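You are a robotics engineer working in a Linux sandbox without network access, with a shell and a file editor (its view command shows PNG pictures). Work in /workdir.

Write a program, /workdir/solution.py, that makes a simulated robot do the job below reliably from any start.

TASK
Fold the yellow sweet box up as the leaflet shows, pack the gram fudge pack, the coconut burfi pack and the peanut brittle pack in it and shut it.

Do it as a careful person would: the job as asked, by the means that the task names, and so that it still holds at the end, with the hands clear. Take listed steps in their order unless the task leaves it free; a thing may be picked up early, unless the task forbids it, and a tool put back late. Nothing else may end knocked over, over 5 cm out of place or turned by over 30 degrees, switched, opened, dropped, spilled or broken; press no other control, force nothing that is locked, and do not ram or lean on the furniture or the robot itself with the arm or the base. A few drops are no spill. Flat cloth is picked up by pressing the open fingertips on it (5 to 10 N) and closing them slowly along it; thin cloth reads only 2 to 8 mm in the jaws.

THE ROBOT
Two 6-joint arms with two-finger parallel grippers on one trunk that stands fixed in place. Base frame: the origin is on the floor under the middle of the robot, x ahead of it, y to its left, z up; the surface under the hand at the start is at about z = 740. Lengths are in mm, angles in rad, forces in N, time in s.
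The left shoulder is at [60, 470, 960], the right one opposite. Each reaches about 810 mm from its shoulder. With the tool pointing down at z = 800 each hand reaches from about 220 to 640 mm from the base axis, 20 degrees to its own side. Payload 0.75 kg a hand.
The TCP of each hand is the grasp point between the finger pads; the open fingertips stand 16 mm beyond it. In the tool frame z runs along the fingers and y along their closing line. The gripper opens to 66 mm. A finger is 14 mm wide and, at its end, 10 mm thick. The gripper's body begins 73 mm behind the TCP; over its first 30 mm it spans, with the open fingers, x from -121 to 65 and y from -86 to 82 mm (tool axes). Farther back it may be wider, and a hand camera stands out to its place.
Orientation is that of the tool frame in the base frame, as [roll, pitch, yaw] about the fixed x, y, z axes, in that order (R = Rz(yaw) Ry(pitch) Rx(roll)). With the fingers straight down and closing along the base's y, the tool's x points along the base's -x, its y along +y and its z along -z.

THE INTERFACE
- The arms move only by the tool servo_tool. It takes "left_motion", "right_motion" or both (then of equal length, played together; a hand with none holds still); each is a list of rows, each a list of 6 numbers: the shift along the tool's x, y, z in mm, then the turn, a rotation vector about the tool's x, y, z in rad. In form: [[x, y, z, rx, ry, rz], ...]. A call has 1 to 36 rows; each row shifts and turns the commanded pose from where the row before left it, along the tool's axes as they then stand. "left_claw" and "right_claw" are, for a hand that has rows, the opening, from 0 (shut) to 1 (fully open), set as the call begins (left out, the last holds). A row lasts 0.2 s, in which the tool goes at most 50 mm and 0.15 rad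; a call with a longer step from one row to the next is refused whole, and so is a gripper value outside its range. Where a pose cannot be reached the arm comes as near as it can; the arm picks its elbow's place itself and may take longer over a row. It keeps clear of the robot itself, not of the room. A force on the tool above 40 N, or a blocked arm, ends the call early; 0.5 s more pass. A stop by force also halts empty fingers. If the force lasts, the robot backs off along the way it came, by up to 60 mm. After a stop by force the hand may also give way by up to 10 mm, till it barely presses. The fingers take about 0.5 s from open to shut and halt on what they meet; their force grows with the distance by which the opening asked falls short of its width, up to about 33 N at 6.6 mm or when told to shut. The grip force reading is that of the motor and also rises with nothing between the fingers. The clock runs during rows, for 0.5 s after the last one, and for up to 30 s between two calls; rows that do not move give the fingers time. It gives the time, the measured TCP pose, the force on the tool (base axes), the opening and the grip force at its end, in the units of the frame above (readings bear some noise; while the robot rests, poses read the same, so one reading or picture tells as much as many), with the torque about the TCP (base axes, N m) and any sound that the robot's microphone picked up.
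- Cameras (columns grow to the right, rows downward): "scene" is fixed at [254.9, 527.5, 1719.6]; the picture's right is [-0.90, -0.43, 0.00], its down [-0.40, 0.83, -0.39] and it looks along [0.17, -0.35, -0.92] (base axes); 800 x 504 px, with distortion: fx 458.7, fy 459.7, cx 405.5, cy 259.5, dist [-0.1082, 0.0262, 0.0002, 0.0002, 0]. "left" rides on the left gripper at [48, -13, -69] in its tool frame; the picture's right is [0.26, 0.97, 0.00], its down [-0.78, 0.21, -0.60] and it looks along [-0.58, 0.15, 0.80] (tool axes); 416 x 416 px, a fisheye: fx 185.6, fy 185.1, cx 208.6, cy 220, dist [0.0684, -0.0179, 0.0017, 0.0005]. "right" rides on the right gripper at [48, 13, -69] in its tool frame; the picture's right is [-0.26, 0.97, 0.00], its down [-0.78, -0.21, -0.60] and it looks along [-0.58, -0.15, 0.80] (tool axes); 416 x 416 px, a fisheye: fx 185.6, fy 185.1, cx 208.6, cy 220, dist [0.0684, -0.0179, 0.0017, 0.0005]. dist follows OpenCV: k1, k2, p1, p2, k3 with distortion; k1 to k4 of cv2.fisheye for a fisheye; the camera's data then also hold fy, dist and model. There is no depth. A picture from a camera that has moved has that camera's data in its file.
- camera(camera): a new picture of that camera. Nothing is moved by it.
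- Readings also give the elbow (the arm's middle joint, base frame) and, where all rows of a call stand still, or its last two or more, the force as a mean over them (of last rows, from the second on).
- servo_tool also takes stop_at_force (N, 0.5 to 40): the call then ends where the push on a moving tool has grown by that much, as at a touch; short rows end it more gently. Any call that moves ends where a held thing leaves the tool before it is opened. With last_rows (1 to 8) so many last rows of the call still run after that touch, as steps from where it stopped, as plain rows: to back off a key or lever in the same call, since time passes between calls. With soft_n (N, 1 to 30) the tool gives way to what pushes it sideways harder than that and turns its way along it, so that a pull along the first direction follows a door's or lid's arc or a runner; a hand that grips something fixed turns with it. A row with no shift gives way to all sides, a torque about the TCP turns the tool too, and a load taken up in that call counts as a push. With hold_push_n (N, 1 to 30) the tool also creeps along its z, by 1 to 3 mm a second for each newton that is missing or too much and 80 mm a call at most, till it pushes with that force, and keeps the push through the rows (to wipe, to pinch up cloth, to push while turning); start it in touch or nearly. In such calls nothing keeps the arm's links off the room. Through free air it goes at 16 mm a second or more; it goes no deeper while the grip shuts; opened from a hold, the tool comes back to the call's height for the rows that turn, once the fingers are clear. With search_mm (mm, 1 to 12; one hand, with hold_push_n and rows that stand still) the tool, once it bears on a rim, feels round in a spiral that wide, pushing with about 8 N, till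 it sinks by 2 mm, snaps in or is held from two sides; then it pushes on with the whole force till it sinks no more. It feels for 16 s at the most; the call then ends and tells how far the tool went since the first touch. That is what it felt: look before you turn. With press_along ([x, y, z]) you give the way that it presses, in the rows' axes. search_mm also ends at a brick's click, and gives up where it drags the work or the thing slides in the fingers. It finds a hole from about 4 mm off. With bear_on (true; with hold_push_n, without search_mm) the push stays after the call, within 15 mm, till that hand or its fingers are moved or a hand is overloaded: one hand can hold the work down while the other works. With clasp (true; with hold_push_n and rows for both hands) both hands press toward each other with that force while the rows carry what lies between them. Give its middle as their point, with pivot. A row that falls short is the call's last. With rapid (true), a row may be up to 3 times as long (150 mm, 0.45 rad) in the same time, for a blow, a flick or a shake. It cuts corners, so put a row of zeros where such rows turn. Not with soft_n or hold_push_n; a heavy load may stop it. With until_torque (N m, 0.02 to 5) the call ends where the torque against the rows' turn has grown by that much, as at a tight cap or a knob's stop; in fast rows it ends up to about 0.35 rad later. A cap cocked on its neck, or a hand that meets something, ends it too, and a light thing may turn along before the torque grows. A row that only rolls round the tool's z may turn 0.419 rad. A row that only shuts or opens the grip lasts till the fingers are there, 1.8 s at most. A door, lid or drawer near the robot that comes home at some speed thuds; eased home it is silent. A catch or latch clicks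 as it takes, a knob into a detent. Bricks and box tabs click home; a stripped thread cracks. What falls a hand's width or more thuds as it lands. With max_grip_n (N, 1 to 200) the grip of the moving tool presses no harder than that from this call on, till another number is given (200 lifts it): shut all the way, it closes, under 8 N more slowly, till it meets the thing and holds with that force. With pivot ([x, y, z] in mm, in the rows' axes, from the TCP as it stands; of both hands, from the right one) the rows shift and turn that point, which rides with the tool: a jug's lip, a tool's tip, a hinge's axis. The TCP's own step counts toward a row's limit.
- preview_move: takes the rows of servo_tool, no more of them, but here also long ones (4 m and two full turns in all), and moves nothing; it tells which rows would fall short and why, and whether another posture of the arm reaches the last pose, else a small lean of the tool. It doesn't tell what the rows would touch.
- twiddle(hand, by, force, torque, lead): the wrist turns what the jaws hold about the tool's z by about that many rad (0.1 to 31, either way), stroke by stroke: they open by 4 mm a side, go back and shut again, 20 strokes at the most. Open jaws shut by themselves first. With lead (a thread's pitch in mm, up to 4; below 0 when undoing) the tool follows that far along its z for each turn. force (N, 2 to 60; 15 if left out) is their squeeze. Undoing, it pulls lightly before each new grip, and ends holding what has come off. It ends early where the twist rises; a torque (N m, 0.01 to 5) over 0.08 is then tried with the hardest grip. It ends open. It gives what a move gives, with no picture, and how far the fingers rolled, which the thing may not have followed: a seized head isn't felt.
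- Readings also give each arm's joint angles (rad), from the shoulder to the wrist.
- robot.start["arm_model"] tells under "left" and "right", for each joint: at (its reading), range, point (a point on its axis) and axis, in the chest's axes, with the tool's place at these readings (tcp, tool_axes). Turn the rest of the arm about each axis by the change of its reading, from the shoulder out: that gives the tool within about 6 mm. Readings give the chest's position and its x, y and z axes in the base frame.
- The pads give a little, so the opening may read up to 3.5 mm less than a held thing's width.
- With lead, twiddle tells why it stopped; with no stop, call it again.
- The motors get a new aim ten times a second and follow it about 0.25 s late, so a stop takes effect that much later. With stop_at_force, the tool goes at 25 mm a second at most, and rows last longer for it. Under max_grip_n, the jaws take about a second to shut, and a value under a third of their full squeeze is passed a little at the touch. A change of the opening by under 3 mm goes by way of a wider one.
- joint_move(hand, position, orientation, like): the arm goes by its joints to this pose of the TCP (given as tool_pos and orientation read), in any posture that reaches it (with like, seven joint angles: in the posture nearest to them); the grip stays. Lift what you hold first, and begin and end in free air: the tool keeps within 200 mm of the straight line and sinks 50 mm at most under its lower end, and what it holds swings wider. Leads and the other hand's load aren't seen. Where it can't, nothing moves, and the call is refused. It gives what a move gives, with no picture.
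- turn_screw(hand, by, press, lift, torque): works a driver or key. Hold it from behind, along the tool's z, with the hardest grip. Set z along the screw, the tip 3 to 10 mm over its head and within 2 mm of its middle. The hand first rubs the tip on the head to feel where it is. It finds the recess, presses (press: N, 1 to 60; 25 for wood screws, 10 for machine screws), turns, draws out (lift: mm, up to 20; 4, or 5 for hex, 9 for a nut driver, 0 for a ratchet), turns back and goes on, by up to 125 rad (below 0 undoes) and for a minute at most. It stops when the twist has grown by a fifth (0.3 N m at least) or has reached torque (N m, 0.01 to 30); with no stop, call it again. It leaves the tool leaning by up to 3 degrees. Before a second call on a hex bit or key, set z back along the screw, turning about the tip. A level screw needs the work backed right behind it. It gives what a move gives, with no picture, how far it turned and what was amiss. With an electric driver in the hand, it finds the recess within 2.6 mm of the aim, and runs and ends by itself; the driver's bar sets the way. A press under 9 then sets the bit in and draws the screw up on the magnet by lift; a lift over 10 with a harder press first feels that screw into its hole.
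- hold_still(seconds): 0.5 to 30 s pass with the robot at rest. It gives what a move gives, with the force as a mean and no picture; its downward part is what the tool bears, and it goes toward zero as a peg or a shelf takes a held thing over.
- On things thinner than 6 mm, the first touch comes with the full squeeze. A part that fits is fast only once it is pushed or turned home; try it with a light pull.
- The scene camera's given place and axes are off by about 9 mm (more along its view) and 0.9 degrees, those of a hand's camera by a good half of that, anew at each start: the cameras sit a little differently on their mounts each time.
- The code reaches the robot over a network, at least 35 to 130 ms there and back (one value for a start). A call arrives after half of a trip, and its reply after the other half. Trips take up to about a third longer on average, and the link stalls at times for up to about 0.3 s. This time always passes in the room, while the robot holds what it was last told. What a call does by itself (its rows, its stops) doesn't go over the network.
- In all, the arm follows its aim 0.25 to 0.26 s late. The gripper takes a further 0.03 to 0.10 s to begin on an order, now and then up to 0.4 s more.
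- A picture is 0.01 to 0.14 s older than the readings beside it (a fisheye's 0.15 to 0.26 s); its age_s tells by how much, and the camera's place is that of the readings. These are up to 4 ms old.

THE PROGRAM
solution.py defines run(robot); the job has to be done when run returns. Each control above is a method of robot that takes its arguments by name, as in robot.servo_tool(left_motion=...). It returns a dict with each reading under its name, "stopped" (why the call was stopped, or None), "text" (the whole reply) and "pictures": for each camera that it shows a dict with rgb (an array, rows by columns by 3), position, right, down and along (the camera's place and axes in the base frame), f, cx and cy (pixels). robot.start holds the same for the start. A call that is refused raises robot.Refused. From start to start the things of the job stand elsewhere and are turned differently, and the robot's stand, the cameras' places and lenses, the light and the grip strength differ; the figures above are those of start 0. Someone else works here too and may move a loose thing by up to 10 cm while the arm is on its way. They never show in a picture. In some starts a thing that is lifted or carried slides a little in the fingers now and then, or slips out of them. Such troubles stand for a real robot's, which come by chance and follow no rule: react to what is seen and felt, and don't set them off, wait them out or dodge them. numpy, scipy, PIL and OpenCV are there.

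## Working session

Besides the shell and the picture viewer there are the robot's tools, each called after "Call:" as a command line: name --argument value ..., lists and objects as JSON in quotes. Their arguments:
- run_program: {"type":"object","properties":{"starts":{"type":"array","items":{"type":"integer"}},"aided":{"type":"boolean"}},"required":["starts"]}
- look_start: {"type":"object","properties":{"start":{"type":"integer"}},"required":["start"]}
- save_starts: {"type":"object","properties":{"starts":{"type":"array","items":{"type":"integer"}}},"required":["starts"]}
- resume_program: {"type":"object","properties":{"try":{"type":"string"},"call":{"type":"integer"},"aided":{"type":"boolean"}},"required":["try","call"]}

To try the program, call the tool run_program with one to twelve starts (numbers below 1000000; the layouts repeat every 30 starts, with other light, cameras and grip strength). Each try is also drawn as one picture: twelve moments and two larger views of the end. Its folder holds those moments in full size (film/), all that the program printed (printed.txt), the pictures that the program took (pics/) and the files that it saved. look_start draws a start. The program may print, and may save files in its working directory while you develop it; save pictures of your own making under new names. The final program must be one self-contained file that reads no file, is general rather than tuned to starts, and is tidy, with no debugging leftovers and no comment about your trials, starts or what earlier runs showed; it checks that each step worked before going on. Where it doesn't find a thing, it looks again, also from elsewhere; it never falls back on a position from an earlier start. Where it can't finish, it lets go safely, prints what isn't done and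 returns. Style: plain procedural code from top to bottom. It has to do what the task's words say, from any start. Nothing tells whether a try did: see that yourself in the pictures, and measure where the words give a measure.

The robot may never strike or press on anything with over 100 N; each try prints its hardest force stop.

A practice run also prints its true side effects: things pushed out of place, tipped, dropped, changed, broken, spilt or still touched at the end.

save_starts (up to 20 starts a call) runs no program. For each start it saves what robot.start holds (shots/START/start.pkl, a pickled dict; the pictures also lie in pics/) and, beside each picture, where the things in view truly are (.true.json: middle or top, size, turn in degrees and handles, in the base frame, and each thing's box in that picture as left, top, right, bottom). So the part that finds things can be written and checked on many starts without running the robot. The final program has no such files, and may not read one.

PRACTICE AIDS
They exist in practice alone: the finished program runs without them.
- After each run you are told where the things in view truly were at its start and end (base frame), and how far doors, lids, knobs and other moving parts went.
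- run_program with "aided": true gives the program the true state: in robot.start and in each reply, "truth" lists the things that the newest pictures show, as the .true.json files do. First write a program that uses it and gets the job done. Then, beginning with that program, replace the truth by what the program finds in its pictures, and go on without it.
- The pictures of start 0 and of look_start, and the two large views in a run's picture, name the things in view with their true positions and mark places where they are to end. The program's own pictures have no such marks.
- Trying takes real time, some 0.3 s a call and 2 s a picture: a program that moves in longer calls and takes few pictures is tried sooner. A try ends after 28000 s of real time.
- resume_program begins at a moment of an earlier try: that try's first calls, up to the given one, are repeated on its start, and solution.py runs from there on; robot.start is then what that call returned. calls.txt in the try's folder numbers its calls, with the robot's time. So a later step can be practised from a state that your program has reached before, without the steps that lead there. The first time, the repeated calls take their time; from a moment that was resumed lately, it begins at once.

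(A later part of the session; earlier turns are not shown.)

```bash
cd /workdir; cat src/f_fold.py; cat dev/h.py; cat dev/e22.py
```

```text
# ---------------------------------------------------------------- basic moves

def pause(seconds):
    world["reply"] = world["robot"].hold_still(seconds=seconds)


def set_down(hand, p, grip, force, spot=(0, 0, TIP)):
    """Brings the fingertips down on a flat surface and leans on it."""
    swing(hand, raised(p, 60), grip=grip)
    move(hand, raised(p, 6))
    settle(hand)
    move(hand, p, step=3)
    press(hand, -force * UP, spot)


def let_up(hand, height=60):
    press(hand, (0, 0, 0))
    move(hand, raised(aimed_pose(hand), height))


def pressing_pose(hand, point):
    """How a hand presses on a point: the left upright, the right slanting as far as its reach needs."""
    out = np.asarray(point)[:2] - world["shoulder"][hand][:2]
    if hand == "left":
        return tool_at(point, tool_axes(-UP, (-1, 0, 0)))
    heading = np.degrees(np.arctan2(out[1], out[0])) + np.interp(point[0], (290, 360), (20, 0))
    tilt = np.interp(np.linalg.norm(out), (630, 715), (28, 44))
    return tool_at(point, tool_axes(leaning(heading, tilt), leaning(heading + 90, 90)), (7, 0, TIP))


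def pin(hand, spot, force, grip=0.0):
    """Pins a spot of the flat card to the table."""
    tip = (7 * (hand == "right"), 0, TIP)
    set_down(hand, pressing_pose(hand, apply(world["box"], (*spot, CARD))), grip, force, tip)
    world["pinned"][hand] = np.r_[spot, apply(true_pose(hand), tip)[2] - TABLE]


def slide(hands, goal, force=6.0):
    """Slides the card under the pinning fingertips toward the goal."""
    def way(hand, boxes, lag=0):
        return [joints_for(hand, pressing_pose(hand, apply(box, world["pinned"][hand]) + lag)) for box in boxes]

    def touched(hand):
        return apply(true_pose(hand), world["spot"][hand])

    boxes = between(world["box"], goal, steps_between(world["box"], goal, 8.0, 0.03))
    for hand in hands:
        shift = apply(goal, world["pinned"][hand]) - touched(hand)
        press(hand, force * (0.2 * shift / max(np.linalg.norm(shift), 40) - UP))
    play({hand: way(hand, boxes) for hand in hands})
    lags = {hand: (apply(goal, world["pinned"][hand]) - touched(hand)) * (1, 1, 0) for hand in hands}
    play({hand: way(hand, [goal] * 4, lags[hand]) for hand in hands})
    for hand in hands:
        world["push"][hand] = -force * UP
    play({hand: way(hand, [goal] * 3) for hand in hands})
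    world["box"] = goal


def viewpoint(x, y):
    """The left hand upright over a point of the box, given as if its left side faced the left."""
    s = facing()
    return world["box"] @ tool_at((s * x, y, 170), tool_axes(-UP, (0, -s, 0)))


def facing():
    """1 while the box's lid is away from the robot, -1 when the box is turned round."""
    return 1.0 if world["box"][0, 1] > 0 else -1.0


def stand_by():
    swing("left", viewpoint(-110, -60), grip=OPENING)


def look_round(y=0.0):
    pictures = []
    for p in (viewpoint(-110, y - 60), viewpoint(-15, y - 105)):
        swing("left", p, grip=OPENING)
        pictures.append(look("left"))
    stand_by()
    return pictures


def finger_on(name, along, bulk):
    """The pose of the shut fingers as a function of where their leading edge is, out from a crease and above it.

    The hand's bulky side points along the box's direction bulk."""
    frame = crease(name, along)
    axes = tool_axes(-UP, np.cross(UP, frame[:3, :3].T @ world["box"][:3, :3] @ bulk))
    leading = -axes[0] * (7, PAD, 0) + (0, 0, TIP)

    def finger(x, z, tilt=0.0):
        return frame @ tool_at((x, 0, z - CARD / 2), rot_y(np.radians(tilt)) @ axes, leading)

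    return finger


def lift_edge(name, along, length, bulk, top, push=4.0):
    """Lifts a flat panel: the shut fingers push against its edge, which clings to them as they rise."""
    frame, finger = crease(name, along), finger_on(name, along, bulk)
    set_down("left", finger(length + 6, 0.3), 0, 2)
    press("left", -2 * UP - push * frame[:3, 0])
    move("left", finger(length - 2, 0.3), step=2)
    world["push"]["left"] = -push * frame[:3, 0]
    move("left", *[finger((length - 2) * cosd(a), (length - 2) * sind(a)) for a in range(2, top + 1, 2)])
    return finger


def crease_up(name, along, length, bulk, top, push=4.0):
    """Lifts a flat panel far enough that it stays clear of the table."""
    finger = lift_edge(name, along, length, bulk, top, push); log(miss('left'), angles())
    world["push"]["left"] = np.zeros(3)
    pause(3)
    move("left", finger(length + 15, length * sind(top)), step=10)
    move("left", raised(aimed_pose("left"), 90))


def wing_grasp(wall, lid, wing):
    frame = folded(crease("left wing", 174, back=wall, lid=lid), wing)
    return frame @ tool_at((32, 0, 0), tool_axes((-cosd(20), sind(20), 0), UP), (0, 0, 7))


def bend_back(start, stages):
    """Takes the left wing in the jaws and leads back wall, lid and wing through stages: their angles and a wait."""
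    aside = apply(world["box"], (-185, 20, 160))
    swing("left", pose(aside, wing_grasp(*start)[:3, :3]), grip=46)
    move("left", wing_grasp(*start) @ pose((0, 0, -75)), wing_grasp(*start) @ pose((0, 0, -50)))
    settle("left")
    move("left", wing_grasp(*start), step=8)
    set_grip("left", 0)
    log("shut", gap("left"), miss("left"))
    for *goal, wait in stages:
        count = int(np.abs(np.subtract(goal, start)).max() / 4) + 2
        move("left", *[wing_grasp(*turns) for turns in np.linspace(start, goal, count)[1:]])
        if wait:
            log(miss("left"), force("left")); pause(wait)
        start = goal
    set_grip("left", 46)
    clear = aimed_pose("left") @ pose((0, 0, -75))
    move("left", clear, pose(aside, clear[:3, :3]))
    stand_by()


def raise_back_wall():
    crease_up("left wing", 205, 64.4, (0, 1, 0), 42)
    observe(200)
    bend_back((0, 0, 52), [(45, 0, 40, 0), (90, -10, 15, 0), (140, -28, -28, 0), (155, -38, -38, 3),
                           (161, -41, -41, 3), (167, -44, -42, 8), (120, -15, -20, 0), (90, 8, 5, 0)])


def overfold_back_wall(peak):
    """Folds the back wall well over and holds it there, so that it springs back to upright."""
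    start = [world["fold"][name] for name in ("back", "lid", "left wing")]
    bend_back(start, [(peak, -15, -30, 10), (87, -3, -15, 0)])


def behind_front_wall(a):
    """The pose in which the shut fingers hold the front wall at this angle from outside."""
    finger = finger_on("front", 60, (-1, 0, 0))
    if a < 90:
        return finger(72 * cosd(a), max(3, 72 * sind(a) - 16))
    radius = np.interp(a, (90, 150), (56, 48))
    return finger(radius * cosd(a) + CARD / 2, radius * sind(a) + CARD, np.interp(a, (90, 150), (0, 12)))


def raise_front_wall():
    crease_up("front", 86, 72.2, (-1, 0, 0), 50, 3.0)


def overfold_front_wall(peak):
    """Pushes the raised front wall well over and holds it there, so that it springs back to upright."""
    now = world["fold"]["front"]
    start = pose(-15 * world["box"][:3, 1]) @ behind_front_wall(now)
    swing("left", raised(start, 70), grip=0)
    move("left", start)
    move("left", *map(behind_front_wall, np.linspace(now, peak, 20)), step=10)
    press("left", -4 * UP, (0, 0, TIP)); log(miss("left"), force("left"), angles())
    pause(10); log(miss("left"), angles())
    world["push"]["left"] = np.zeros(3)
    move("left", *map(behind_front_wall, np.linspace(peak, 65, 9)), raised(behind_front_wall(65), 80))


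def near_side():
    return "left" if facing() > 0 else "right"


def fold_ear(wall):
    """Pushes an ear of the front or back wall well into the box and holds it there.

    The push is low down, where it hardly tips the wall; the back ear leaves less room, under the wing."""
    name = f"{near_side()} {wall} ear"
    first, last = {"front": ((-77, 44, -5), (-81, 42, 12)), "back": ((86, 55, 3), (96, 48, 38))}[wall]

    def behind(a, away, radius=48):
        along, tilt, heading = (np.interp(a, (45, 140), pair) for pair in zip(first, last))
        heading = 90 - facing() * (90 - heading)
        axes = tool_axes(leaning(heading, tilt), leaning(heading + 90, 90))
        return tool_at(apply(folded(crease(name, along), a), (radius, 0, -away)), world["box"][:3, :3] @ axes)

    now = world["fold"][name]
    start = behind(now, 26, 72)
    swing("left", pose(apply(world["box"], (-220 * facing(), -40, 150)), start[:3, :3]), grip=0)
    move("left", start @ pose((0, 0, -70)))
    move("left", start, behind(now, 24), step=12)
    move("left", *[behind(a, np.interp(a, (60, 120), (11, 7))) for a in np.linspace(now, 152, 20)], step=10)
    pause(10); log(miss("left"), angles())
    move("left", *[behind(a, 8) for a in (130, 110, 90, 70)], behind(70, 8) @ pose((0, 0, -110)))


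def flap_point(outer, top, total, along_inner):
    """A point on the outside of the inner wall, in the frame of the side's crease."""
    def ray(a):
        return np.array([cosd(a), 0, sind(a)])
    return 72.5 * ray(outer) + 5.8 * ray(outer + top) + along_inner * ray(total) + CARD / 2 * ray(total - 90)


def flap_angles():
    outer, top, inner = (world["fold"][f"{near_side()} {name}"] for name in ("outer", "top", "inner"))
    return outer, top, outer + top + inner


def lift_flap():
    crease_up(near_side() + " top", -10, 76.2, (-facing(), 0, 0), 56)


def curl_flap():
    """Pushes the lifted side flap up and over with the upright fingers."""
    finger = finger_on(near_side() + " outer", -35, (-facing(), 0, 0))
    start = np.array(flap_angles())
    edge = flap_point(*start, 70.4)[::2]
    low = min(edge[1] - 5, 22)
    swing("left", finger(*edge + (15, 60)), grip=0)
    move("left", finger(*edge + (15, -low)))
    path = [flap_point(*a, 70.4)[::2] - (0, low) if a[2] < 90 else flap_point(*a, 70.4 - low)[::2]
            for a in [*np.linspace(start, (25, 8, 105), 10), *np.linspace((25, 8, 105), (82, 8, 152), 10)[1:]]]
    move("left", *[finger(*p) for p in path], step=10)
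    pause(8); log(miss("left"), angles())
    move("left", *[finger(*p) for p in path[:5:-2]], finger(*path[5] + (25, 40)))


def nudge_front_wall():
    start = pose(-15 * world["box"][:3, 1]) @ behind_front_wall(min(world["fold"]["front"], 85))
    swing("left", raised(start, 70), grip=0)
    move("left", start)
    settle("left")
    move("left", behind_front_wall(96), step=4); log(miss("left"), angles())
    move("left", start, raised(start, 90))
    stand_by()


def side_tool(tilt):
    """The frame of the side's crease, and in it the axes of a hand that leans outward by tilt."""
    along, lean = (-30, 15) if facing() > 0 else (-12, 0)
    closing = np.array([cosd(tilt), 0, -sind(tilt)])
    axes = tool_axes(np.cross((0, 1, 0), closing) * cosd(lean) - (0, sind(lean), 0), closing)
    return crease(near_side() + " outer", along), axes


def crease_wall_top():
    """The shut fingers push the side upright just above its upper creases and press the strip between them flat."""
    tip = (7 * (facing() > 0), -PAD, TIP)

    def finger(point, tilt):
        frame, axes = side_tool(tilt)
        return frame @ tool_at(point, axes, tip)

    inward = -side_tool(0)[0][:3, 0]
    way = [finger(flap_point(*state, 10), tilt)
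           for *state, tilt in np.linspace((*flap_angles(), 38), (91, 8, 145, 12), 12)]
    swing("left", pose(-60 * inward + 70 * UP) @ way[0], grip=0)
    move("left", pose(-10 * inward) @ way[0])
    settle("left")
    move("left", *way, step=6); log(miss("left"), angles())
    for top, total, tilt, across, down in ((25, 170, 6, 3, 4), (45, 180, 0, 3, 8), (70, 180, 0, 3, 11)):
        press("left", across * inward - down * UP, tip)
        move("left", finger(flap_point(91, top, total, 10), tilt), step=3, turn=0.05); log(top, miss("left"), force_("left"), angles())
    pause(4); log(miss("left"), angles())
    press("left", (0, 0, 0))
    move("left", raised(aimed_pose("left"), 70))


def roll_side():
    """One finger pushes the outer wall upright, the other the inner wall over, and the jaws shut on both."""
    def fork(point, tilt, width=OPENING):
        frame, axes = side_tool(tilt)
        return frame @ tool_at(point, axes, (0, width / 2, TIP))

    def on_outer(a, off=0.0):
        return np.array([58 * cosd(a) + off * sind(a), 0, 58 * sind(a) - off * cosd(a)])

    inward = -side_tool(0)[0][:3, 0]
    outer, top, total = flap_angles()
    tilt = next((t for t in range(46, 70, 2) if np.dot(
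        on_outer(outer, 7) + OPENING * np.array([-cosd(t), 0, sind(t)]) - flap_point(outer, top, total, 0),
        (sind(total), 0, -cosd(total))) > 0), 70)
    start = fork(on_outer(outer, 7), tilt)
    swing("left", raised(start @ pose((0, 0, -70)), 40), grip=OPENING)
    move("left", start @ pose((0, 0, -60)))
    settle("left")
    move("left", start, *[fork(on_outer(a, 1), t) for a, t in np.linspace((outer, tilt), (91, 46), 10)], step=8); log(tilt, miss("left"), angles())
    press("left", inward, (0, 0, TIP))
    for total in range(190, 251, 12):
        touch = flap_point(90, np.interp(total, (190, 250), (55, 90)), total, np.interp(total, (190, 250), (24, 38)))
        tilt = 0.6 * (254 - total)
        width = (CARD / 2 - touch[0]) / cosd(tilt)
        move("left", fork(touch + width * np.array([cosd(tilt), 0, -sind(tilt)]), tilt, width), grip=width, step=6); log(total, round(width, 1), miss("left"), gap("left"), angles())
    world["push"]["left"] = np.zeros(3)
    move("left", fork((CARD / 2, 0, 38), -2, 14), grip=14, step=3)
    move("left", fork((CARD / 2, 0, 38), -2, 7), grip=0, wait=12, max_grip_n=10); log(miss("left"), gap("left"), angles())
    for force, height in ((10, 37), (16, 34), (20, 27), (20, 18)):
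        press("left", -force * UP)
        move("left", fork((CARD / 2, 0, height), -2, 7), step=3); log(miss("left"), force_("left"), gap("left"), angles())
    press("left", (0, 0, 0))
    set_grip("left", 36, max_grip_n=200)
    move("left", aimed_pose("left") @ pose((0, 0, -100)))


def carry_box(x, y, yaw, turn, lift=0.0):
    """Takes the box by its front wall to a new place; it turns the way that is nearest to turn (degrees)."""
    here = world["box"]
    now = yaw_of(here)
    turn += wrap(yaw - now - turn)
    boxes = [flat_pose(np.interp(t, (0, 0.3, 1), (here[0, 3], x, x)),
                       np.interp(t, (0, 0.1, 0.5, 1), (here[1, 3], here[1, 3] + lift, here[1, 3] + lift, y)),
                       now + t * turn, TABLE + lift) for t in np.linspace(0, 1, 31)]
    wall = inverse(here) @ folded(crease("front"), world["fold"]["front"])
    grasps = [wall @ tool_at((45, 0, 0), tool_axes((-1, 0, 0), (0, 0, s))) for s in (1, -1)]
    grasp = max(grasps, key=lambda g: room_in_joints("left", [box @ g for box in boxes]))
    swing("left", raised(here @ grasp, 110), grip=40)
    move("left", raised(here @ grasp, 45))
    settle("left")
    move("left", here @ grasp, step=10)
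    set_grip("left", 0); log(gap("left"), miss("left"), angles())
    world["box"] = flat_pose(x, y, yaw)
    move("left", *[box @ grasp for box in boxes], world["box"] @ grasp, step=12); log(gap("left"), miss("left"), angles())
    settle("left")
    set_grip("left", 40)
    move("left", raised(aimed_pose("left"), 110))


def corner_hold(box):
    """The pose in which the right hand's open fingertips lie across the front corner, one on each wall."""
    s = np.sign(box[0, 1])
    heading = 90 + 55 * s
    return box @ tool_at((69 * s, -26, 72.5), tool_axes(leaning(heading, 55), leaning(heading + 90, 90)), (7, 0, TIP))


def hold_corner():
    set_down("right", corner_hold(world["box"]), OPENING, 14, (7, 0, TIP))


# ---------------------------------------------------------------- practice harness
import pickle, time, os, re
np.set_printoptions(precision=1, suppress=True, linewidth=220)
TR = {}
def log(*a, **k):
    with open('log.txt', 'a') as f: print(*a, file=f, **k)
def short(n): return n.replace('yellow sweet box', 'box').replace('box ', '')
STRICT = [True]; FOCUS = []
import traceback
def where():
    return '>'.join('%s:%d' % (f.name, f.lineno) if i else f.name for i, f in enumerate(traceback.extract_stack()) if f.filename.endswith('solution.py') and f.name not in ('f', 'where', 'trace', 'play', 'run', '<module>'))
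def trace(n, k, rep):
    world['reply'] = rep
    with open('trace.txt', 'a') as f:
        for h in HANDS:
            if h + '_motion' not in k: continue
            B = ebox() if 'bias' in world and 'box' in TR else world['box']
            txt = rep['text']; short = 'SHORT' if ('fell short' in txt or 'falls short' in txt or 'not reach' in txt) else ''
            print(n, h[0], re.sub(r':\d+', '', where()), len(k[h + '_motion']), 'tip', apply(inverse(B) @ true_pose(h), (0, 0, 16)), 'miss', (true_pose(h) - aimed_pose(h))[:3, 3] @ B[:3, :3], 'F', force(h) @ B[:3, :3], 'g', gap(h), short, angles() if 'box' in TR else '', file=f)
class Counting:
    def __init__(s, r): s.r = r; s.n = 0; s.start = r.start; s.Refused = r.Refused; s.note(r.start)
    def note(s, rep):
        for t in rep.get('truth', []) or []: TR[short(t['name'])] = dict(t, n=s.n)
    def __getattr__(s, name):
        def f(**k):
            rep = getattr(s.r, name)(**k); s.n += 1; s.note(rep)
            if name == 'servo_tool' and 'box' in world: trace(s.n, k, rep)
            if rep.get('stopped'):
                log('  STOP', s.n, rep['stopped'][:90], where())
                if STRICT[0] and 'passed its limit' in rep['stopped']: raise SystemExit
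            if any('out of reach' in key for key in rep):
                log('  SHORT', s.n, [rep[key] for key in rep if 'out of reach' in key], where()); raise SystemExit
            txt = rep.get('text', '')
            for l in txt.split('\n'):
                if l and not re.match(r'(time|left_|right_|chest|left joints|right joints|stopped|truth|taken)', l): log('  TXT', s.n, l[:150])
            odd = [k for k in rep if not re.match(r'(time|left_|right_|chest|left joints|right joints|stopped|truth|text|pictures|taken)', k)]
            if odd: log('  KEY', s.n, [(k, str(rep[k])[:60]) for k in odd])
            return rep
        return f
def abbr(k): return ''.join(w[0] for w in k.split()) if k != 'lid' else k
def tbox():
    b = TR['box']; return flat_pose(b['centre'][0], b['centre'][1], b['yaw'])
def angles(n=None):
    n = world['robot'].n - 1 if n is None else n
    s = ' '.join(('%s=%.1f%s' if FOCUS else '%s=%.0f%s') % (abbr(k), v['now'], '' if v['n'] > n else '?') for k, v in sorted(TR.items()) if 'now' in v and abs(v['now']) > 2.5 and (not FOCUS or abbr(k) in FOCUS))
    if 'lwt' in FOCUS or 'rwt' in FOCUS:
        o, t, i = (TR[('left' if 'lwt' in FOCUS else 'right') + k]['now'] for k in (' outer wall', ' wall top', ' inner wall'))
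        s += ' tab X %.1f Z %.2f' % (-97 - 72.5 * cosd(o) - 5.8 * cosd(o + t) - 73.7 * cosd(o + t + i), 72.5 * sind(o) + 5.8 * sind(o + t) + 73.7 * sind(o + t + i) - 0.85)
    b = TR['box']; return s + ' | box %s yaw %s tilt %s%s' % ([int(v) for v in b['centre']], int(b['yaw']), b['tilt'], '' if b['n'] > n else '?')
def save(name):
    w = {k: v for k, v in world.items() if k not in ('robot',)}
    w['reply'] = {k: v for k, v in w['reply'].items() if k != 'pictures'}
    run = os.path.basename(os.getcwd())
    pickle.dump((w, TR, world['robot'].n), open('ck_%s.pkl' % name, 'wb')); log('== checkpoint', name, 'call', world['robot'].n, 't', world['reply']['time'])
def load(robot, run, name):
    w, tr, n = pickle.load(open('/workdir/runs/%s/ck_%s.pkl' % (run, name), 'rb'))
    world.update(w); world.setdefault('pinned', {}); world.setdefault('spot', {h: np.zeros(3) for h in HANDS}); TR.update(tr); world['robot'] = Counting(robot); world['robot'].n = n
    if 'left_tool_pos' in robot.start:
        log('resume diff', np.array(robot.start['left_tool_pos']) - w['reply']['left_tool_pos'], np.array(robot.start['right_tool_pos']) - w['reply']['right_tool_pos'])
def force(h): return np.array(world['reply'][h + '_ft_force'])
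force_ = force
def btip(h, spot=(0, 0, TIP)): return apply(inverse(tbox()) @ true_pose(h), spot)
def bias():
    world['bias'] = flat_pose(*world['place']) @ inverse(tbox())
def ebox(): return world['bias'] @ tbox()
def etip(h, spot=(0, 0, TIP)): return apply(inverse(ebox()) @ true_pose(h), spot)
def in_box(point, along, closing, spot=(0, 0, TIP), box=None):
    return (ebox() if box is None else box) @ tool_at(point, tool_axes(along, closing), spot)
def best_flip(h, p):
    a, b = p, p @ pose(axes=rot_z(np.pi))
    return min((a, b), key=lambda x: abs(joints_for(h, x)[5]))
def down_on(h, p, grip=None, f=3):
    swing(h, raised(p, 60), grip=grip); move(h, raised(p, 6)); settle(h); move(h, p, step=3); press(h, -f * UP)
def tname(n):
    side, _, rest = n.partition(' ')
    if n in ('front', 'back'): return n + ' wall'
    if n == 'tuck': return 'tuck flap'
    if n == 'lid': return n
    return side + ' ' + {'outer': 'outer wall', 'top': 'wall top', 'inner': 'inner wall', 'wing': 'lid wing'}.get(rest, rest)
NOBS = [0]
def truth_state():
    return ebox(), {n: TR.get(tname(n), {}).get('now', 0.0) for n in PANELS}
def observe(y=0.0, **expected):
    before = (world.get('box'), dict(world.get('fold', {})))
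    if 'box' not in world: world['box'] = ebox()
    n0 = world['robot'].n
    pics = look_round(y) + [look('scene')]
    world['box'], world['fold'] = truth_state()
    fresh = {n: TR.get(tname(n), {}).get('n', -1) > n0 for n in PANELS}
    NOBS[0] += 1
    pickle.dump(dict(pics=[{k: v for k, v in p.items() if k not in ('smooth', 'bright', 'yellow')} for p in pics], before=before, box=world['box'], fold=world['fold'], fresh=fresh,
                     cal={k: world[k] for k in ('offset', 'mount', 'shoulder')}, where=where(), expected=expected), open('obs_%02d.pkl' % NOBS[0], 'wb'))
    log('obs%d' % NOBS[0], angles(n0))
    if TR['box']['tilt'] > 12: raise SystemExit
def miss(h): return (true_pose(h) - aimed_pose(h))[:3, 3]
def report(h, poses):
    q = None
    for p in poses:
        q = joints_for(h, p); e = np.linalg.norm((forward(h, q) - p)[:3, 3])
        log('   q', q, 'tip', p[:3, 3], ('OUT %.0f' % e if e > 0.5 else '') + (' LIMIT' if np.any(q > JOINT_HIGH) or np.any(q < JOINT_LOW) else ''))
def run(robot):
    load(robot, '052_start0', 'side')
    let_up('right', 40); park('right'); observe()
    carry_box(370, 240, 65, -180, 20); observe()
    hold_corner(); observe(); log(miss('right'), force('right'))
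    save('turned')
    FOCUS[:] = 'bw fw rbe rfe riw rwt row'.split()
    fold_ear('back'); observe(right_back_ear=88)
    fold_ear('front'); observe(right_front_ear=88)
    save('ears2')
    lift_flap(); observe(right_inner=32)
    curl_flap(); observe(right_outer=45, right_inner=37)
    crease_wall_top(); observe(right_outer=52, right_top=35, right_inner=37)
    save('top2')
    roll_side(); observe(right_outer=90, right_top=90, right_inner=90)
    save('side2')
```

```bash
cd /workdir; cat src/b_cam.py src/c_survey.py; cat b tr lastlog ck; cat dev/dry.py dev/off.py; cat dev/e17.py dev/e18.py dev/e19.py
```

```text
# ---------------------------------------------------------------- cameras

def given_camera(picture):
    axes = np.column_stack([picture["right"], picture["down"], picture["along"]])
    return pose(picture["position"], Rotation.from_matrix(axes).as_matrix())


def project(picture, camera, points):
    q = (np.asarray(points, float) - camera[:3, 3]) @ camera[:3, :3]
    k = picture["dist"]
    if picture["model"] == "fisheye":
        radius = np.hypot(q[..., 0], q[..., 1]) + 1e-9
        t = np.minimum(np.arctan2(radius, q[..., 2]), 1.7)
        scale = t * (1 + t ** 2 * (k[0] + t ** 2 * (k[1] + t ** 2 * (k[2] + t ** 2 * k[3])))) / radius
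        x, y = q[..., 0] * scale, q[..., 1] * scale
    else:
        depth = np.maximum(q[..., 2], 1e-3)
        a, b = q[..., 0] / depth, q[..., 1] / depth
        r2 = np.minimum(a * a + b * b, 3.0)
        scale = 1 + r2 * (k[0] + r2 * (k[1] + r2 * k[4]))
        x = a * scale + 2 * k[2] * a * b + k[3] * (r2 + 2 * a * a)
        y = b * scale + k[2] * (r2 + 2 * b * b) + 2 * k[3] * a * b
    return np.stack([picture["f"] * x + picture["cx"], picture["fy"] * y + picture["cy"]], -1)


def sample(image, pixels):
    return map_coordinates(image, [pixels[..., 1], pixels[..., 0]], order=1)


def prepare(picture, name):
    """Adds to a picture what the searches need, and the arms' readings at that moment."""
    rgb = cv2.GaussianBlur(picture["rgb"].astype(np.float32), (0, 0), 0.7)
    return dict(picture, name=name, smooth=rgb, bright=rgb.max(-1),
                yellow=(rgb[..., 1] - rgb[..., 2]) / (rgb[..., 1] + rgb[..., 2] + 8),
                joints={h: read_joints(h) for h in HANDS}, gaps={h: gap(h) for h in HANDS})


def look(name):
    if name in HANDS:
        world["reply"] = world["robot"].hold_still(seconds=0.5)
    return prepare(world["robot"].camera(camera=name)["pictures"][name], name)


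def camera_of(picture):
    name = picture["name"]
    if name == "scene":
        return world["mount"][name]
    return forward(name, picture["joints"][name] + world["offset"][name]) @ world["mount"][name]


def nudged(p, change):
    return pose(p[:3, 3] + change[:3], rotation(change[3:6]) @ p[:3, :3])


def image_normals(picture, camera, points, tangents, outward):
    """The pixels of edge points and the edges' outward normals in the picture."""
    pixels = project(picture, camera, points)
    along = project(picture, camera, points + 0.5 * tangents) - pixels
    normals = np.stack([along[:, 1], -along[:, 0]], -1) / (np.linalg.norm(along, axis=1, keepdims=True) + 1e-9)
    sign = ((project(picture, camera, points + 0.5 * outward) - pixels) * normals).sum(1)
    return pixels, normals * np.where(sign < 0, -1, 1)[:, None]


def peaks(response, places):
    """The place and height of each row's maximum, and whether it is a true peak."""
    k = np.clip(response.argmax(1), 1, response.shape[1] - 2)
    a, b, c = (response[np.arange(len(k)), k + d] for d in (-1, 0, 1))
    shift = np.clip(0.5 * (a - c) / (a - 2 * b + c - 1e-9), -1, 1) * (places[1] - places[0])
    return places[k] + shift, b, (b >= a) & (b >= c) & (a > 0) & (c > 0)


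def top_view(picture, xs, ys, height=TABLE):
    """The picture resampled on a level grid; rows follow xs and columns ys."""
    grid = np.stack(np.meshgrid(xs, ys, [height], indexing="ij"), -1)[:, :, 0]
    pixels = project(picture, camera_of(picture), grid).astype(np.float32)
    return cv2.remap(picture["smooth"], pixels[..., 0], pixels[..., 1], cv2.INTER_LINEAR)


# ---------------------------------------------------------------- calibration

CARD = 1.6
HALF_OUTLINE = np.array([
    (10, -133.2), (94, -133.2), (94, -131.7), (128, -129.5), (151.2, -114.5), (151.2, -66), (151.5, -62.2),
    (169.5, -62.2), (169.5, -59), (245.7, -56), (245.7, -44), (247.6, -43), (247.6, -20), (245.7, -19),
    (245.7, 19), (247.6, 20), (247.6, 43), (245.7, 44), (245.7, 56), (169.5, 59), (169.5, 62.2), (151.5, 62.2),
    (151.2, 66), (151.2, 115), (128, 130), (98, 132), (98, 137), (110, 141.5), (126.5, 153.5), (151.9, 185),
    (151.9, 226), (87.5, 249), (87.5, 254), (83.7, 254), (83.7, 300), (79.5, 310.5), (73.5, 316.5), (63, 321.2),
    (0, 321.2)])
OUTLINE = np.vstack([HALF_OUTLINE, HALF_OUTLINE[-2::-1] * [-1, 1]])


def edge_samples(corners, spacing=6.0):
    """Points, tangents and outward normals along a counterclockwise chain of corners."""
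    points, tangents = [], []
    for a, b in zip(corners[:-1], corners[1:]):
        length = np.linalg.norm(b - a)
        count = max(1, int((length - 3) / spacing)) if length > 7 else 0
        for i in range(count):
            tangents.append(np.r_[(b - a) / length, 0])
            points.append(np.r_[a, 0] + tangents[-1] * (1.5 + (length - 3) * (i + 0.5) / count))
    points, tangents = np.reshape(points, (-1, 3)), np.reshape(tangents, (-1, 3))
    return points, tangents, np.cross(tangents, UP)


def outline_edges(picture, camera, box, reach):
    """Finds the flat blank's outline within reach (pixels) of where it is expected."""
    points, tangents, outward = edge_samples(OUTLINE)
    points = points + UP * CARD
    pixels, normals = image_normals(picture, camera, apply(box, points), tangents @ box[:3, :3].T,
                                    outward @ box[:3, :3].T)
    places = np.arange(-reach - 2, reach + 2.01, 0.5)
    scan = pixels[:, None] + normals[:, None] * places[:, None]
    yellow, bright = sample(picture["yellow"], scan), sample(picture["bright"], scan)
    alike = np.minimum(bright[:, :-4], bright[:, 4:]) > 0.5 * np.maximum(bright[:, :-4], bright[:, 4:])
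    fall = (yellow[:, :-4] - yellow[:, 4:]) * (alike & (yellow[:, :-4] > 0.25) & (yellow[:, 4:] > 0.03))
    shift, height, good = peaks(fall, places[2:-2])
    good &= height > 0.08
    return points[good], (pixels + normals * shift[:, None])[good], normals[good]


def edge_misses(picture, camera, points, pixels, normals):
    return ((project(picture, camera, points) - pixels) * normals).sum(1)


def camera_on_blank(picture, box, reaches):
    """The camera pose that best lays the blank's outline on the picture, and the edges found."""
    guess, change = camera_of(picture), np.zeros(6)
    scale = np.array([20, 20, 20, 0.07, 0.07, 0.07])
    for reach in reaches:
        points, pixels, normals = outline_edges(picture, nudged(guess, change * scale), box, reach)

        def misses(x):
            return np.r_[edge_misses(picture, nudged(guess, x * scale), apply(box, points), pixels, normals), x]

        change = least_squares(misses, change, loss="cauchy", f_scale=max(0.5, reach / 4)).x
    return (points, pixels, normals), np.abs(misses(change)[:-6])


def finger_edges(hand, opening):
    """Points, tangents and outward directions on the outline of the two fingertips."""
    points, tangents, outward = [], [], []
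    for side in (-1, 1):
        far = side * SIDE[hand] > 0
        front, back = np.array([8.56, side * opening / 2, TIP]), np.array([-1.76, side * opening / 2, TIP])
        inside = np.array([3, side * (opening / 2 + 2), 0])
        lines = [(front, unit(back - front), np.linspace(2, 8, 6)),
                 (back, np.array([-0.099 if far else -0.211, 0, -1]), np.linspace(2, 18, 10)),
                 (front, np.array([0.244 if far else 0.218, side * 0.35, -1]), np.linspace(2, 18, 10))]
        for origin, direction, places in lines:
            for t in places:
                points.append(origin + direction * t)
                tangents.append(direction)
                outward.append(unit(points[-1] - inside))
    return np.array(points), np.array(tangents), np.array(outward)


def find_fingers(picture, mount):
    """Finds the open fingertips in a hand's picture; they show how its camera sits."""
    points, tangents, outward = finger_edges(picture["name"], OPENING)
    normals = image_normals(picture, mount, points, tangents, outward)[1]
    red = picture["smooth"][..., 0]
    shifts = np.stack(np.meshgrid(*[np.arange(-13, 13.1)] * 3), -1).reshape(-1, 3)
    pixels = project(picture, mount, points - shifts[:, None])
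    contrast = np.log((sample(red, pixels + 2 * normals) + 25) / (sample(red, pixels - 2 * normals) + 25))
    shift = shifts[np.clip(contrast, -0.5, 0.5).mean(1).argmax()]
    for reach in (4, 2, 2):
        pixels, places = project(picture, mount, points - shift), np.arange(-reach - 1, reach + 1.01, 0.25)
        scan = sample(red, pixels[:, None] + normals[:, None] * places[:, None])
        rise = scan[:, 8:] - scan[:, :-8]
        weight = np.maximum(rise - 0.5 * rise.max(1, keepdims=True), 0) + 1e-9
        pixels = pixels + normals * ((weight * places[4:-4]).sum(1) / weight.sum(1))[:, None]
        good = rise.max(1) > 12
        shift = least_squares(lambda x: np.r_[edge_misses(picture, mount, points - x, pixels, normals) * good, x / 20],
                              shift, loss="cauchy", f_scale=0.5).x
    return shift, (points[good], pixels[good], normals[good])


def find_blank(pictures):
    """Searches the whole table for the flat blank. Returns x, y, yaw and a score up to 1."""
    cell = 4.0
    xs, ys = np.arange(-200, 1000, cell), np.arange(-450, 1000, cell)
    votes = np.zeros((len(xs), len(ys)), np.float32)
    for picture in pictures:
        rgb = top_view(picture, xs, ys)
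        yellow = (rgb[..., 1] - rgb[..., 2]) / (rgb[..., 1] + rgb[..., 2] + 8)
        is_yellow = (yellow > 0.3) & (rgb[..., 1] > 0.68 * rgb[..., 0]) & (rgb[..., 1] < rgb[..., 0] * 1.05)
        votes += np.where(is_yellow, 1, np.where(rgb.max(-1) > 70, -1, 0))
    votes, best, half = np.clip(votes, -1, 1), (0, 0, 0, -1), 88
    for yaw in range(-180, 180, 3):
        corners = OUTLINE @ rot_z(np.radians(yaw))[:2, :2].T / cell + half
        shape = cv2.fillPoly(np.zeros((2 * half + 1, 2 * half + 1), np.float32),
                             [np.round(corners[:, ::-1]).astype(np.int32)], 1)
        template = 2 * shape - cv2.dilate(shape, np.ones((9, 9)))
        scores = cv2.matchTemplate(votes, template, cv2.TM_CCORR) / shape.sum()
        row, column = np.unravel_index(scores.argmax(), scores.shape)
        best = max(best, (xs[row + half], ys[column + half], yaw, scores.max()), key=lambda b: b[3])
    return best


def calibrate(pictures, fingers):
    """Fits the joints' offsets, the cameras' mounts and the blank's place to pictures of the flat blank."""
    place, mounts = np.array(world["place"]), world["given"]
    scale = np.r_[[20, 20, 5], [0.035] * 12, ([5] * 3 + [0.007] * 3) * 2, [8] * 3 + [0.012] * 3]

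    def adopt(x):
        x = x * scale
        world["place"] = place + x[:3]
        world["offset"] = {"left": x[3:9], "right": x[9:15]}
        world["mount"] = {name: nudged(mounts[name], x[i:i + 6])
                          for name, i in (("left", 15), ("right", 21), ("scene", 27))}
        return flat_pose(*world["place"])

    def misses(x):
        box = adopt(x)
        parts = [edge_misses(p, camera_of(p), apply(box, e[0]), e[1], e[2]) for p, e in views]
        parts += [edge_misses(p, world["mount"][p["name"]], *e) for p, e in fingers]
        return np.concatenate(parts + [x])

    views = []
    for picture in pictures:
        edges, miss = camera_on_blank(picture, flat_pose(*place), (24, 16, 10, 6, 4, 2.5))
        if np.sum(miss < 0.7) > max(35, 0.6 * len(miss)):
            views.append((picture, edges))
    x = least_squares(misses, np.zeros(len(scale)), loss="soft_l1", max_nfev=25).x
    for reach in (4, 2):
        box = adopt(x)
        views = [(p, outline_edges(p, camera_of(p), box, reach)) for p in pictures]
        x = least_squares(misses, x, loss="cauchy", f_scale=0.6, max_nfev=15).x
    box = adopt(x)
    return [np.sum(np.abs(edge_misses(p, camera_of(p), apply(box, e[0]), e[1], e[2])) < 1) for p, e in views]


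# ---------------------------------------------------------------- looking round

PARK = {"left": (250, 640, 980), "right": (330, -200, 980)}


def downward(hand, position, roll=0.0):
    """The tool pose at a position with the fingers down and the wrist's roll in degrees."""
    out = np.asarray(position, float) - world["shoulder"][hand]
    return pose(position, tool_axes(-UP, rot_z(np.radians(roll)) @ np.cross(UP, out)))


def park(hand):
    swing(hand, downward(hand, PARK[hand]))


def survey_poses(hand, count):
    """Poses that differ widely in every joint and from which the hand's camera sees the blank."""
    middle = apply(flat_pose(*world["place"]), (0, 40, 0))
    low, high = {"left": ((290, -150, 110), (500, 170, 190)), "right": ((280, -330, 120), (450, -60, 190))}[hand]
    random, options = np.random.default_rng(0), []
    while len(options) < 150:
        position = random.uniform(low, high) + [0, middle[1], TABLE]
        along = leaning(random.uniform(0, 360), random.uniform(0, 40 if hand == "left" else 50))
        p = pose(position, tool_axes(along, leaning(random.uniform(0, 360), 90)))
        q = joints_for(hand, p)
        tool, _, wrist = arm_points(hand, q)
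        camera = p @ world["mount"][hand]
        if (np.allclose(tool, p, atol=0.01) and np.all(q > JOINT_LOW + 0.1) and np.all(q < JOINT_HIGH - 0.1)
                and q[4] > 0.3 and abs(q[3]) < 1.1 and abs(q[5]) < 1.9 and 230 < wrist[0] < 580
                and apply(p, (-121, 0, -100))[0] < 570 and unit(middle - camera[:3, 3]) @ camera[:3, 2] > 0.85):
            options.append(q)
    options, chosen = np.array(options), [world["aim"][hand]]
    spread = options.std(0)
    for _ in range(count):
        distances = np.linalg.norm((options[:, None] - np.array(chosen)) / spread, axis=2).min(1)
        chosen.append(options[distances.argmax()])
    return [forward(hand, q) for q in sorted(chosen[1:], key=lambda q: q[5])]


def survey():
    """Finds the blank, looks at it from many sides and so learns where hands and cameras truly are."""
    start = {name: prepare(picture, name) for name, picture in world["robot"].start["pictures"].items()}
    world["given"] = {h: inverse(read_pose(h)) @ given_camera(start[h]) for h in HANDS}
    world["given"]["scene"] = given_camera(start["scene"])
    world["mount"], fingers = dict(world["given"]), []
    for hand in HANDS:
        shift, edges = find_fingers(start[hand], world["given"][hand])
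        world["mount"][hand] = pose(shift) @ world["given"][hand]
        fingers.append((start[hand], edges))
    park("left")
    pictures = [look("scene"), start["left"]]
    *world["place"], score = find_blank(pictures)
    if score < 0.5:
        raise Trouble("the flat box was not found")
    for hand, count in (("left", 8), ("right", 6)):
        for p in survey_poses(hand, count):
            swing(hand, p)
            pictures.append(look(hand))
        park(hand)
    return calibrate(pictures, fingers)
#!/bin/bash
cd /workdir; cat src/[a-y]_*.py dev/h.py "$@" > solution.py; python3 -c "import ast;ast.parse(open('/workdir/solution.py').read())"
#!/bin/bash
n=$(ls /workdir/runs | sort -V | tail -1 | cut -d_ -f1)
d=$(ls -d /workdir/runs/${n}_start${3:-*} | head -1)
awk -v a=$1 -v b=$2 '$1>=a && $1<=b' $d/trace.txt | sed 's/  */ /g; s/\[ /[/g; s/ \]/]/g; s/>move//; s/\.0,/,/g; s/\.0\]/]/g' | cut -c1-${4:-230}
#!/bin/bash
n=$(ls /workdir/runs | sort -V | tail -1 | cut -d_ -f1)
for d in /workdir/runs/${n}_*; do echo "## $d"; cut -c1-${1:-220} $d/log.txt; grep -v '^$' $d/printed.txt | tail -8 | cut -c1-300; done
"""dry run of solution.py: no robot, ideal tracking; observe(**expected) sets folds. usage: dry.py [x y yaw]"""
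import sys, pickle, traceback, numpy as np
G={'__name__':'dry'}; exec(compile(open('/workdir/solution.py').read(),'solution.py','exec'),G)
globals().update({k:v for k,v in G.items() if k!='__name__'})
def grid(x,y,z): return np.array(np.meshgrid(x,y,z)).reshape(3,-1).T
def body(hand):
    sy=-13 if hand=='left' else 13
    return {'rail':grid([-20,20],np.linspace(-86,86,9),[-103,-73]),'fish':grid([40,65],[sy-20,sy,sy+20],[-105,-70]),'d405':grid([-121,-105,-90,-75,-60,-40],[-25,0,25],[-130,-100,-75]),'finger':np.array([(x,y*(G['OPEN'][hand]/2+5+0.3*(16-z)),z) for x in (-7,7) for y in (-1,1) for z in (16,-10,-40)]),'motor':grid([-30,30],[-35,35],[-230,-200,-160,-120])}
def panel_dist(P):
    out={}
    for name,T in panel_poses(world['box'],world['fold']).items():
        c=PANELS[name][3]; L=apply(inverse(T),P)
        d=np.array([max(0,-cv2.pointPolygonTest(c.astype(np.float32),(float(x),float(y)),True)) for x,y in L[:,:2]])
        out[name]=np.hypot(d,L[:,2]).min()
    k=min(out,key=out.get); return out[k],k
def play(paths,grips=None,**k):
    G['OPEN'].update(grips or {})
    for h,path in paths.items():
        worst={}
        for q in path[::2]+[path[-1]]:
            p=forward(h,q); o=[x for x in HANDS if x!=h][0]; O=apply(aimed_pose(o),np.vstack(list(body(o).values())))
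            _,el,wr=arm_points(h,q); parts={n:apply(p,v) for n,v in body(h).items()}
            parts['forearm']=np.array([el+(wr-el)*t+d for t in np.linspace(0,1,9) for d in 30*np.vstack([np.eye(3),-np.eye(3)])])
            for n,P in parts.items():
                z=(P[:,2]-np.where(P[:,0]<190,833,740)).min()
                if n=='finger' and 'swing' not in G['where'](): continue
                d,pn=panel_dist(P); oo=np.linalg.norm(P[:,None]-O,axis=2).min()
                for key,val,lim in ((n+'/ground',z,15),(n+'/'+pn,d,12),(n+'/other',oo,30)):
                    if val<lim: worst[key]=min(worst.get(key,99),round(float(val)))
        q=np.array(path); room=min((q-JOINT_LOW).min(),(JOINT_HIGH-q).min())
        if 'slide' in G['where'](): worst={}
        if worst or room<0.05: print(h,G['where']().replace('>move','')[-60:],'room %.2f'%room,worst)
        world['aim'][h]=path[-1]
    return True
def observe(y=0.0,**k): G['look_round'](y); world['fold'].update({n.replace('_',' '):v for n,v in k.items()})
def load(robot,run,name):
    w,tr,n=pickle.load(open('/workdir/runs/%s/ck_%s.pkl'%(run,name),'rb')); world.update(w); world.setdefault('pinned', {}); world.setdefault('spot',{h:np.zeros(3) for h in HANDS})
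    if 'box' not in world: world['box']=flat_pose(*world['place']); world['fold']={k:0.0 for k in PANELS}
    if len(sys.argv)>3: world['box']=flat_pose(*map(float,sys.argv[1:4]))
G['OPEN']={'left':66,'right':66}
nop=lambda *a,**k:0
G.update(play=play,observe=observe,load=load,settle=nop,press=nop,pause=nop,look=nop,bias=nop,log=nop,angles=nop,miss=nop,save=nop,report=nop,btip=nop,etip=nop,snap=nop,force=nop,force_=nop,true_pose=aimed_pose)
oj=G['room_in_joints']
try: G['run'](None); print('dry ok')
except G['Trouble'] as e:
    tb=e.__traceback__; names=[]
    while tb: f=tb.tb_frame; names.append('%s:%d'%(f.f_code.co_name,tb.tb_lineno)); tb=tb.tb_next
    print('TROUBLE',e,names[1:]); L=f.f_locals
    way=L.get('way') or [L.get('goal')]
    for p in way[::max(1,len(way)//6)]+[way[-1]]: print(np.round(joints_for(L['hand'],p),2),p[:3,3].round())
"""offline helpers: exec the sources with a nominal robot"""
import glob, pickle, numpy as np
src=''.join(open(f).read() for f in sorted(glob.glob('/workdir/src/[a-y]_*.py')))
exec(src)
np.set_printoptions(precision=2, suppress=True, linewidth=200)
w,tr,n=pickle.load(open('/workdir/runs/010_start0/ck_cal.pkl','rb')); world.update(w)
world['fold']={k:0.0 for k in PANELS}
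def grid(x,y,z): return np.array(np.meshgrid(x,y,z)).reshape(3,-1).T
def body(hand, g=66):
    sy=-13 if hand=='left' else 13
    pts={'rail':grid([-20,20],np.linspace(-86,86,9),[-103,-73]),'fish':grid([40,65],[sy-20,sy,sy+20],[-105,-70]),'d405':grid([-121,-90,-60],[-25,0,25],[-130,-100,-75]),
         'motor':grid([-30,30],[-35,35],[-230,-200,-160,-120])}
    return pts
def clear(hand,p):
    """lowest height over table / platform of hand parts"""
    out={}
    for k,v in body(hand).items():
        P=apply(p,v); h=P[:,2]-np.where(P[:,0]<190,833,740); out[k]=int(h.min())
    return out
def show(hand, poses, tag=''):
    for p in poses:
        q=joints_for(hand,p); print(tag,'q',q,'tcp',p[:3,3].round(),'room %.2f'%room_in_joints(hand,[p]),clear(hand,p))
def run(robot):
    load(robot, '010_start0', 'cal'); look('scene'); bias(); observe()
    pin('right', (215, 30), 7); pin('left', (0, 190), 7); slide(HANDS, flat_pose(340, 320, -87)); let_up('left'); let_up('right', 20)
    pin('right', (225, 0), 18, OPENING); observe(200)
    raise_back_wall(); let_up('right', 30); observe(back=87, lid=-20, left_wing=-8)
    for i in range(3):
        if world['box'][0, 3] > 430: break
        pin('left', (60, -55), 8); slide(['left'], pose((442 - world['box'][0, 3], 320 - world['box'][1, 3], 0)) @ world['box'], 8); let_up('left', 130); observe()
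    pin('right', (225, 0), 18, OPENING); observe()
    save('back')
    raise_front_wall(); observe(front=50); overfold_front_wall(162); observe(front=90)
    save('walls')
    fold_ear('front'); observe(left_front_ear=88)
    fold_ear('back'); observe(left_back_ear=88)
    save('ears')
def run(robot):
    load(robot, '042_start0', 'walls'); observe()
    FOCUS[:] = 'bw fw lbe lfe liw lwt low'.split()
    fold_ear('back'); observe(left_back_ear=88)
    fold_ear('front'); observe(left_front_ear=88)
    save('ears')
    lift_flap(); observe(left_inner=32)
    curl_flap(); observe(left_outer=45, left_inner=42)
    nudge_front_wall(); observe()
    save('curl')
    roll_side(); observe(left_outer=90, left_top=90, left_inner=90)
    save('side')
def run(robot):
    load(robot, '043_start0', 'curl'); observe()
    FOCUS[:] = 'bw fw lbe lfe liw lwt low'.split()
    crease_wall_top(); observe(left_outer=52, left_top=55, left_inner=42)
    save('top')
    roll_side(); observe(left_outer=90, left_top=90, left_inner=90)
    save('side')cat: ck: Is a directory
```

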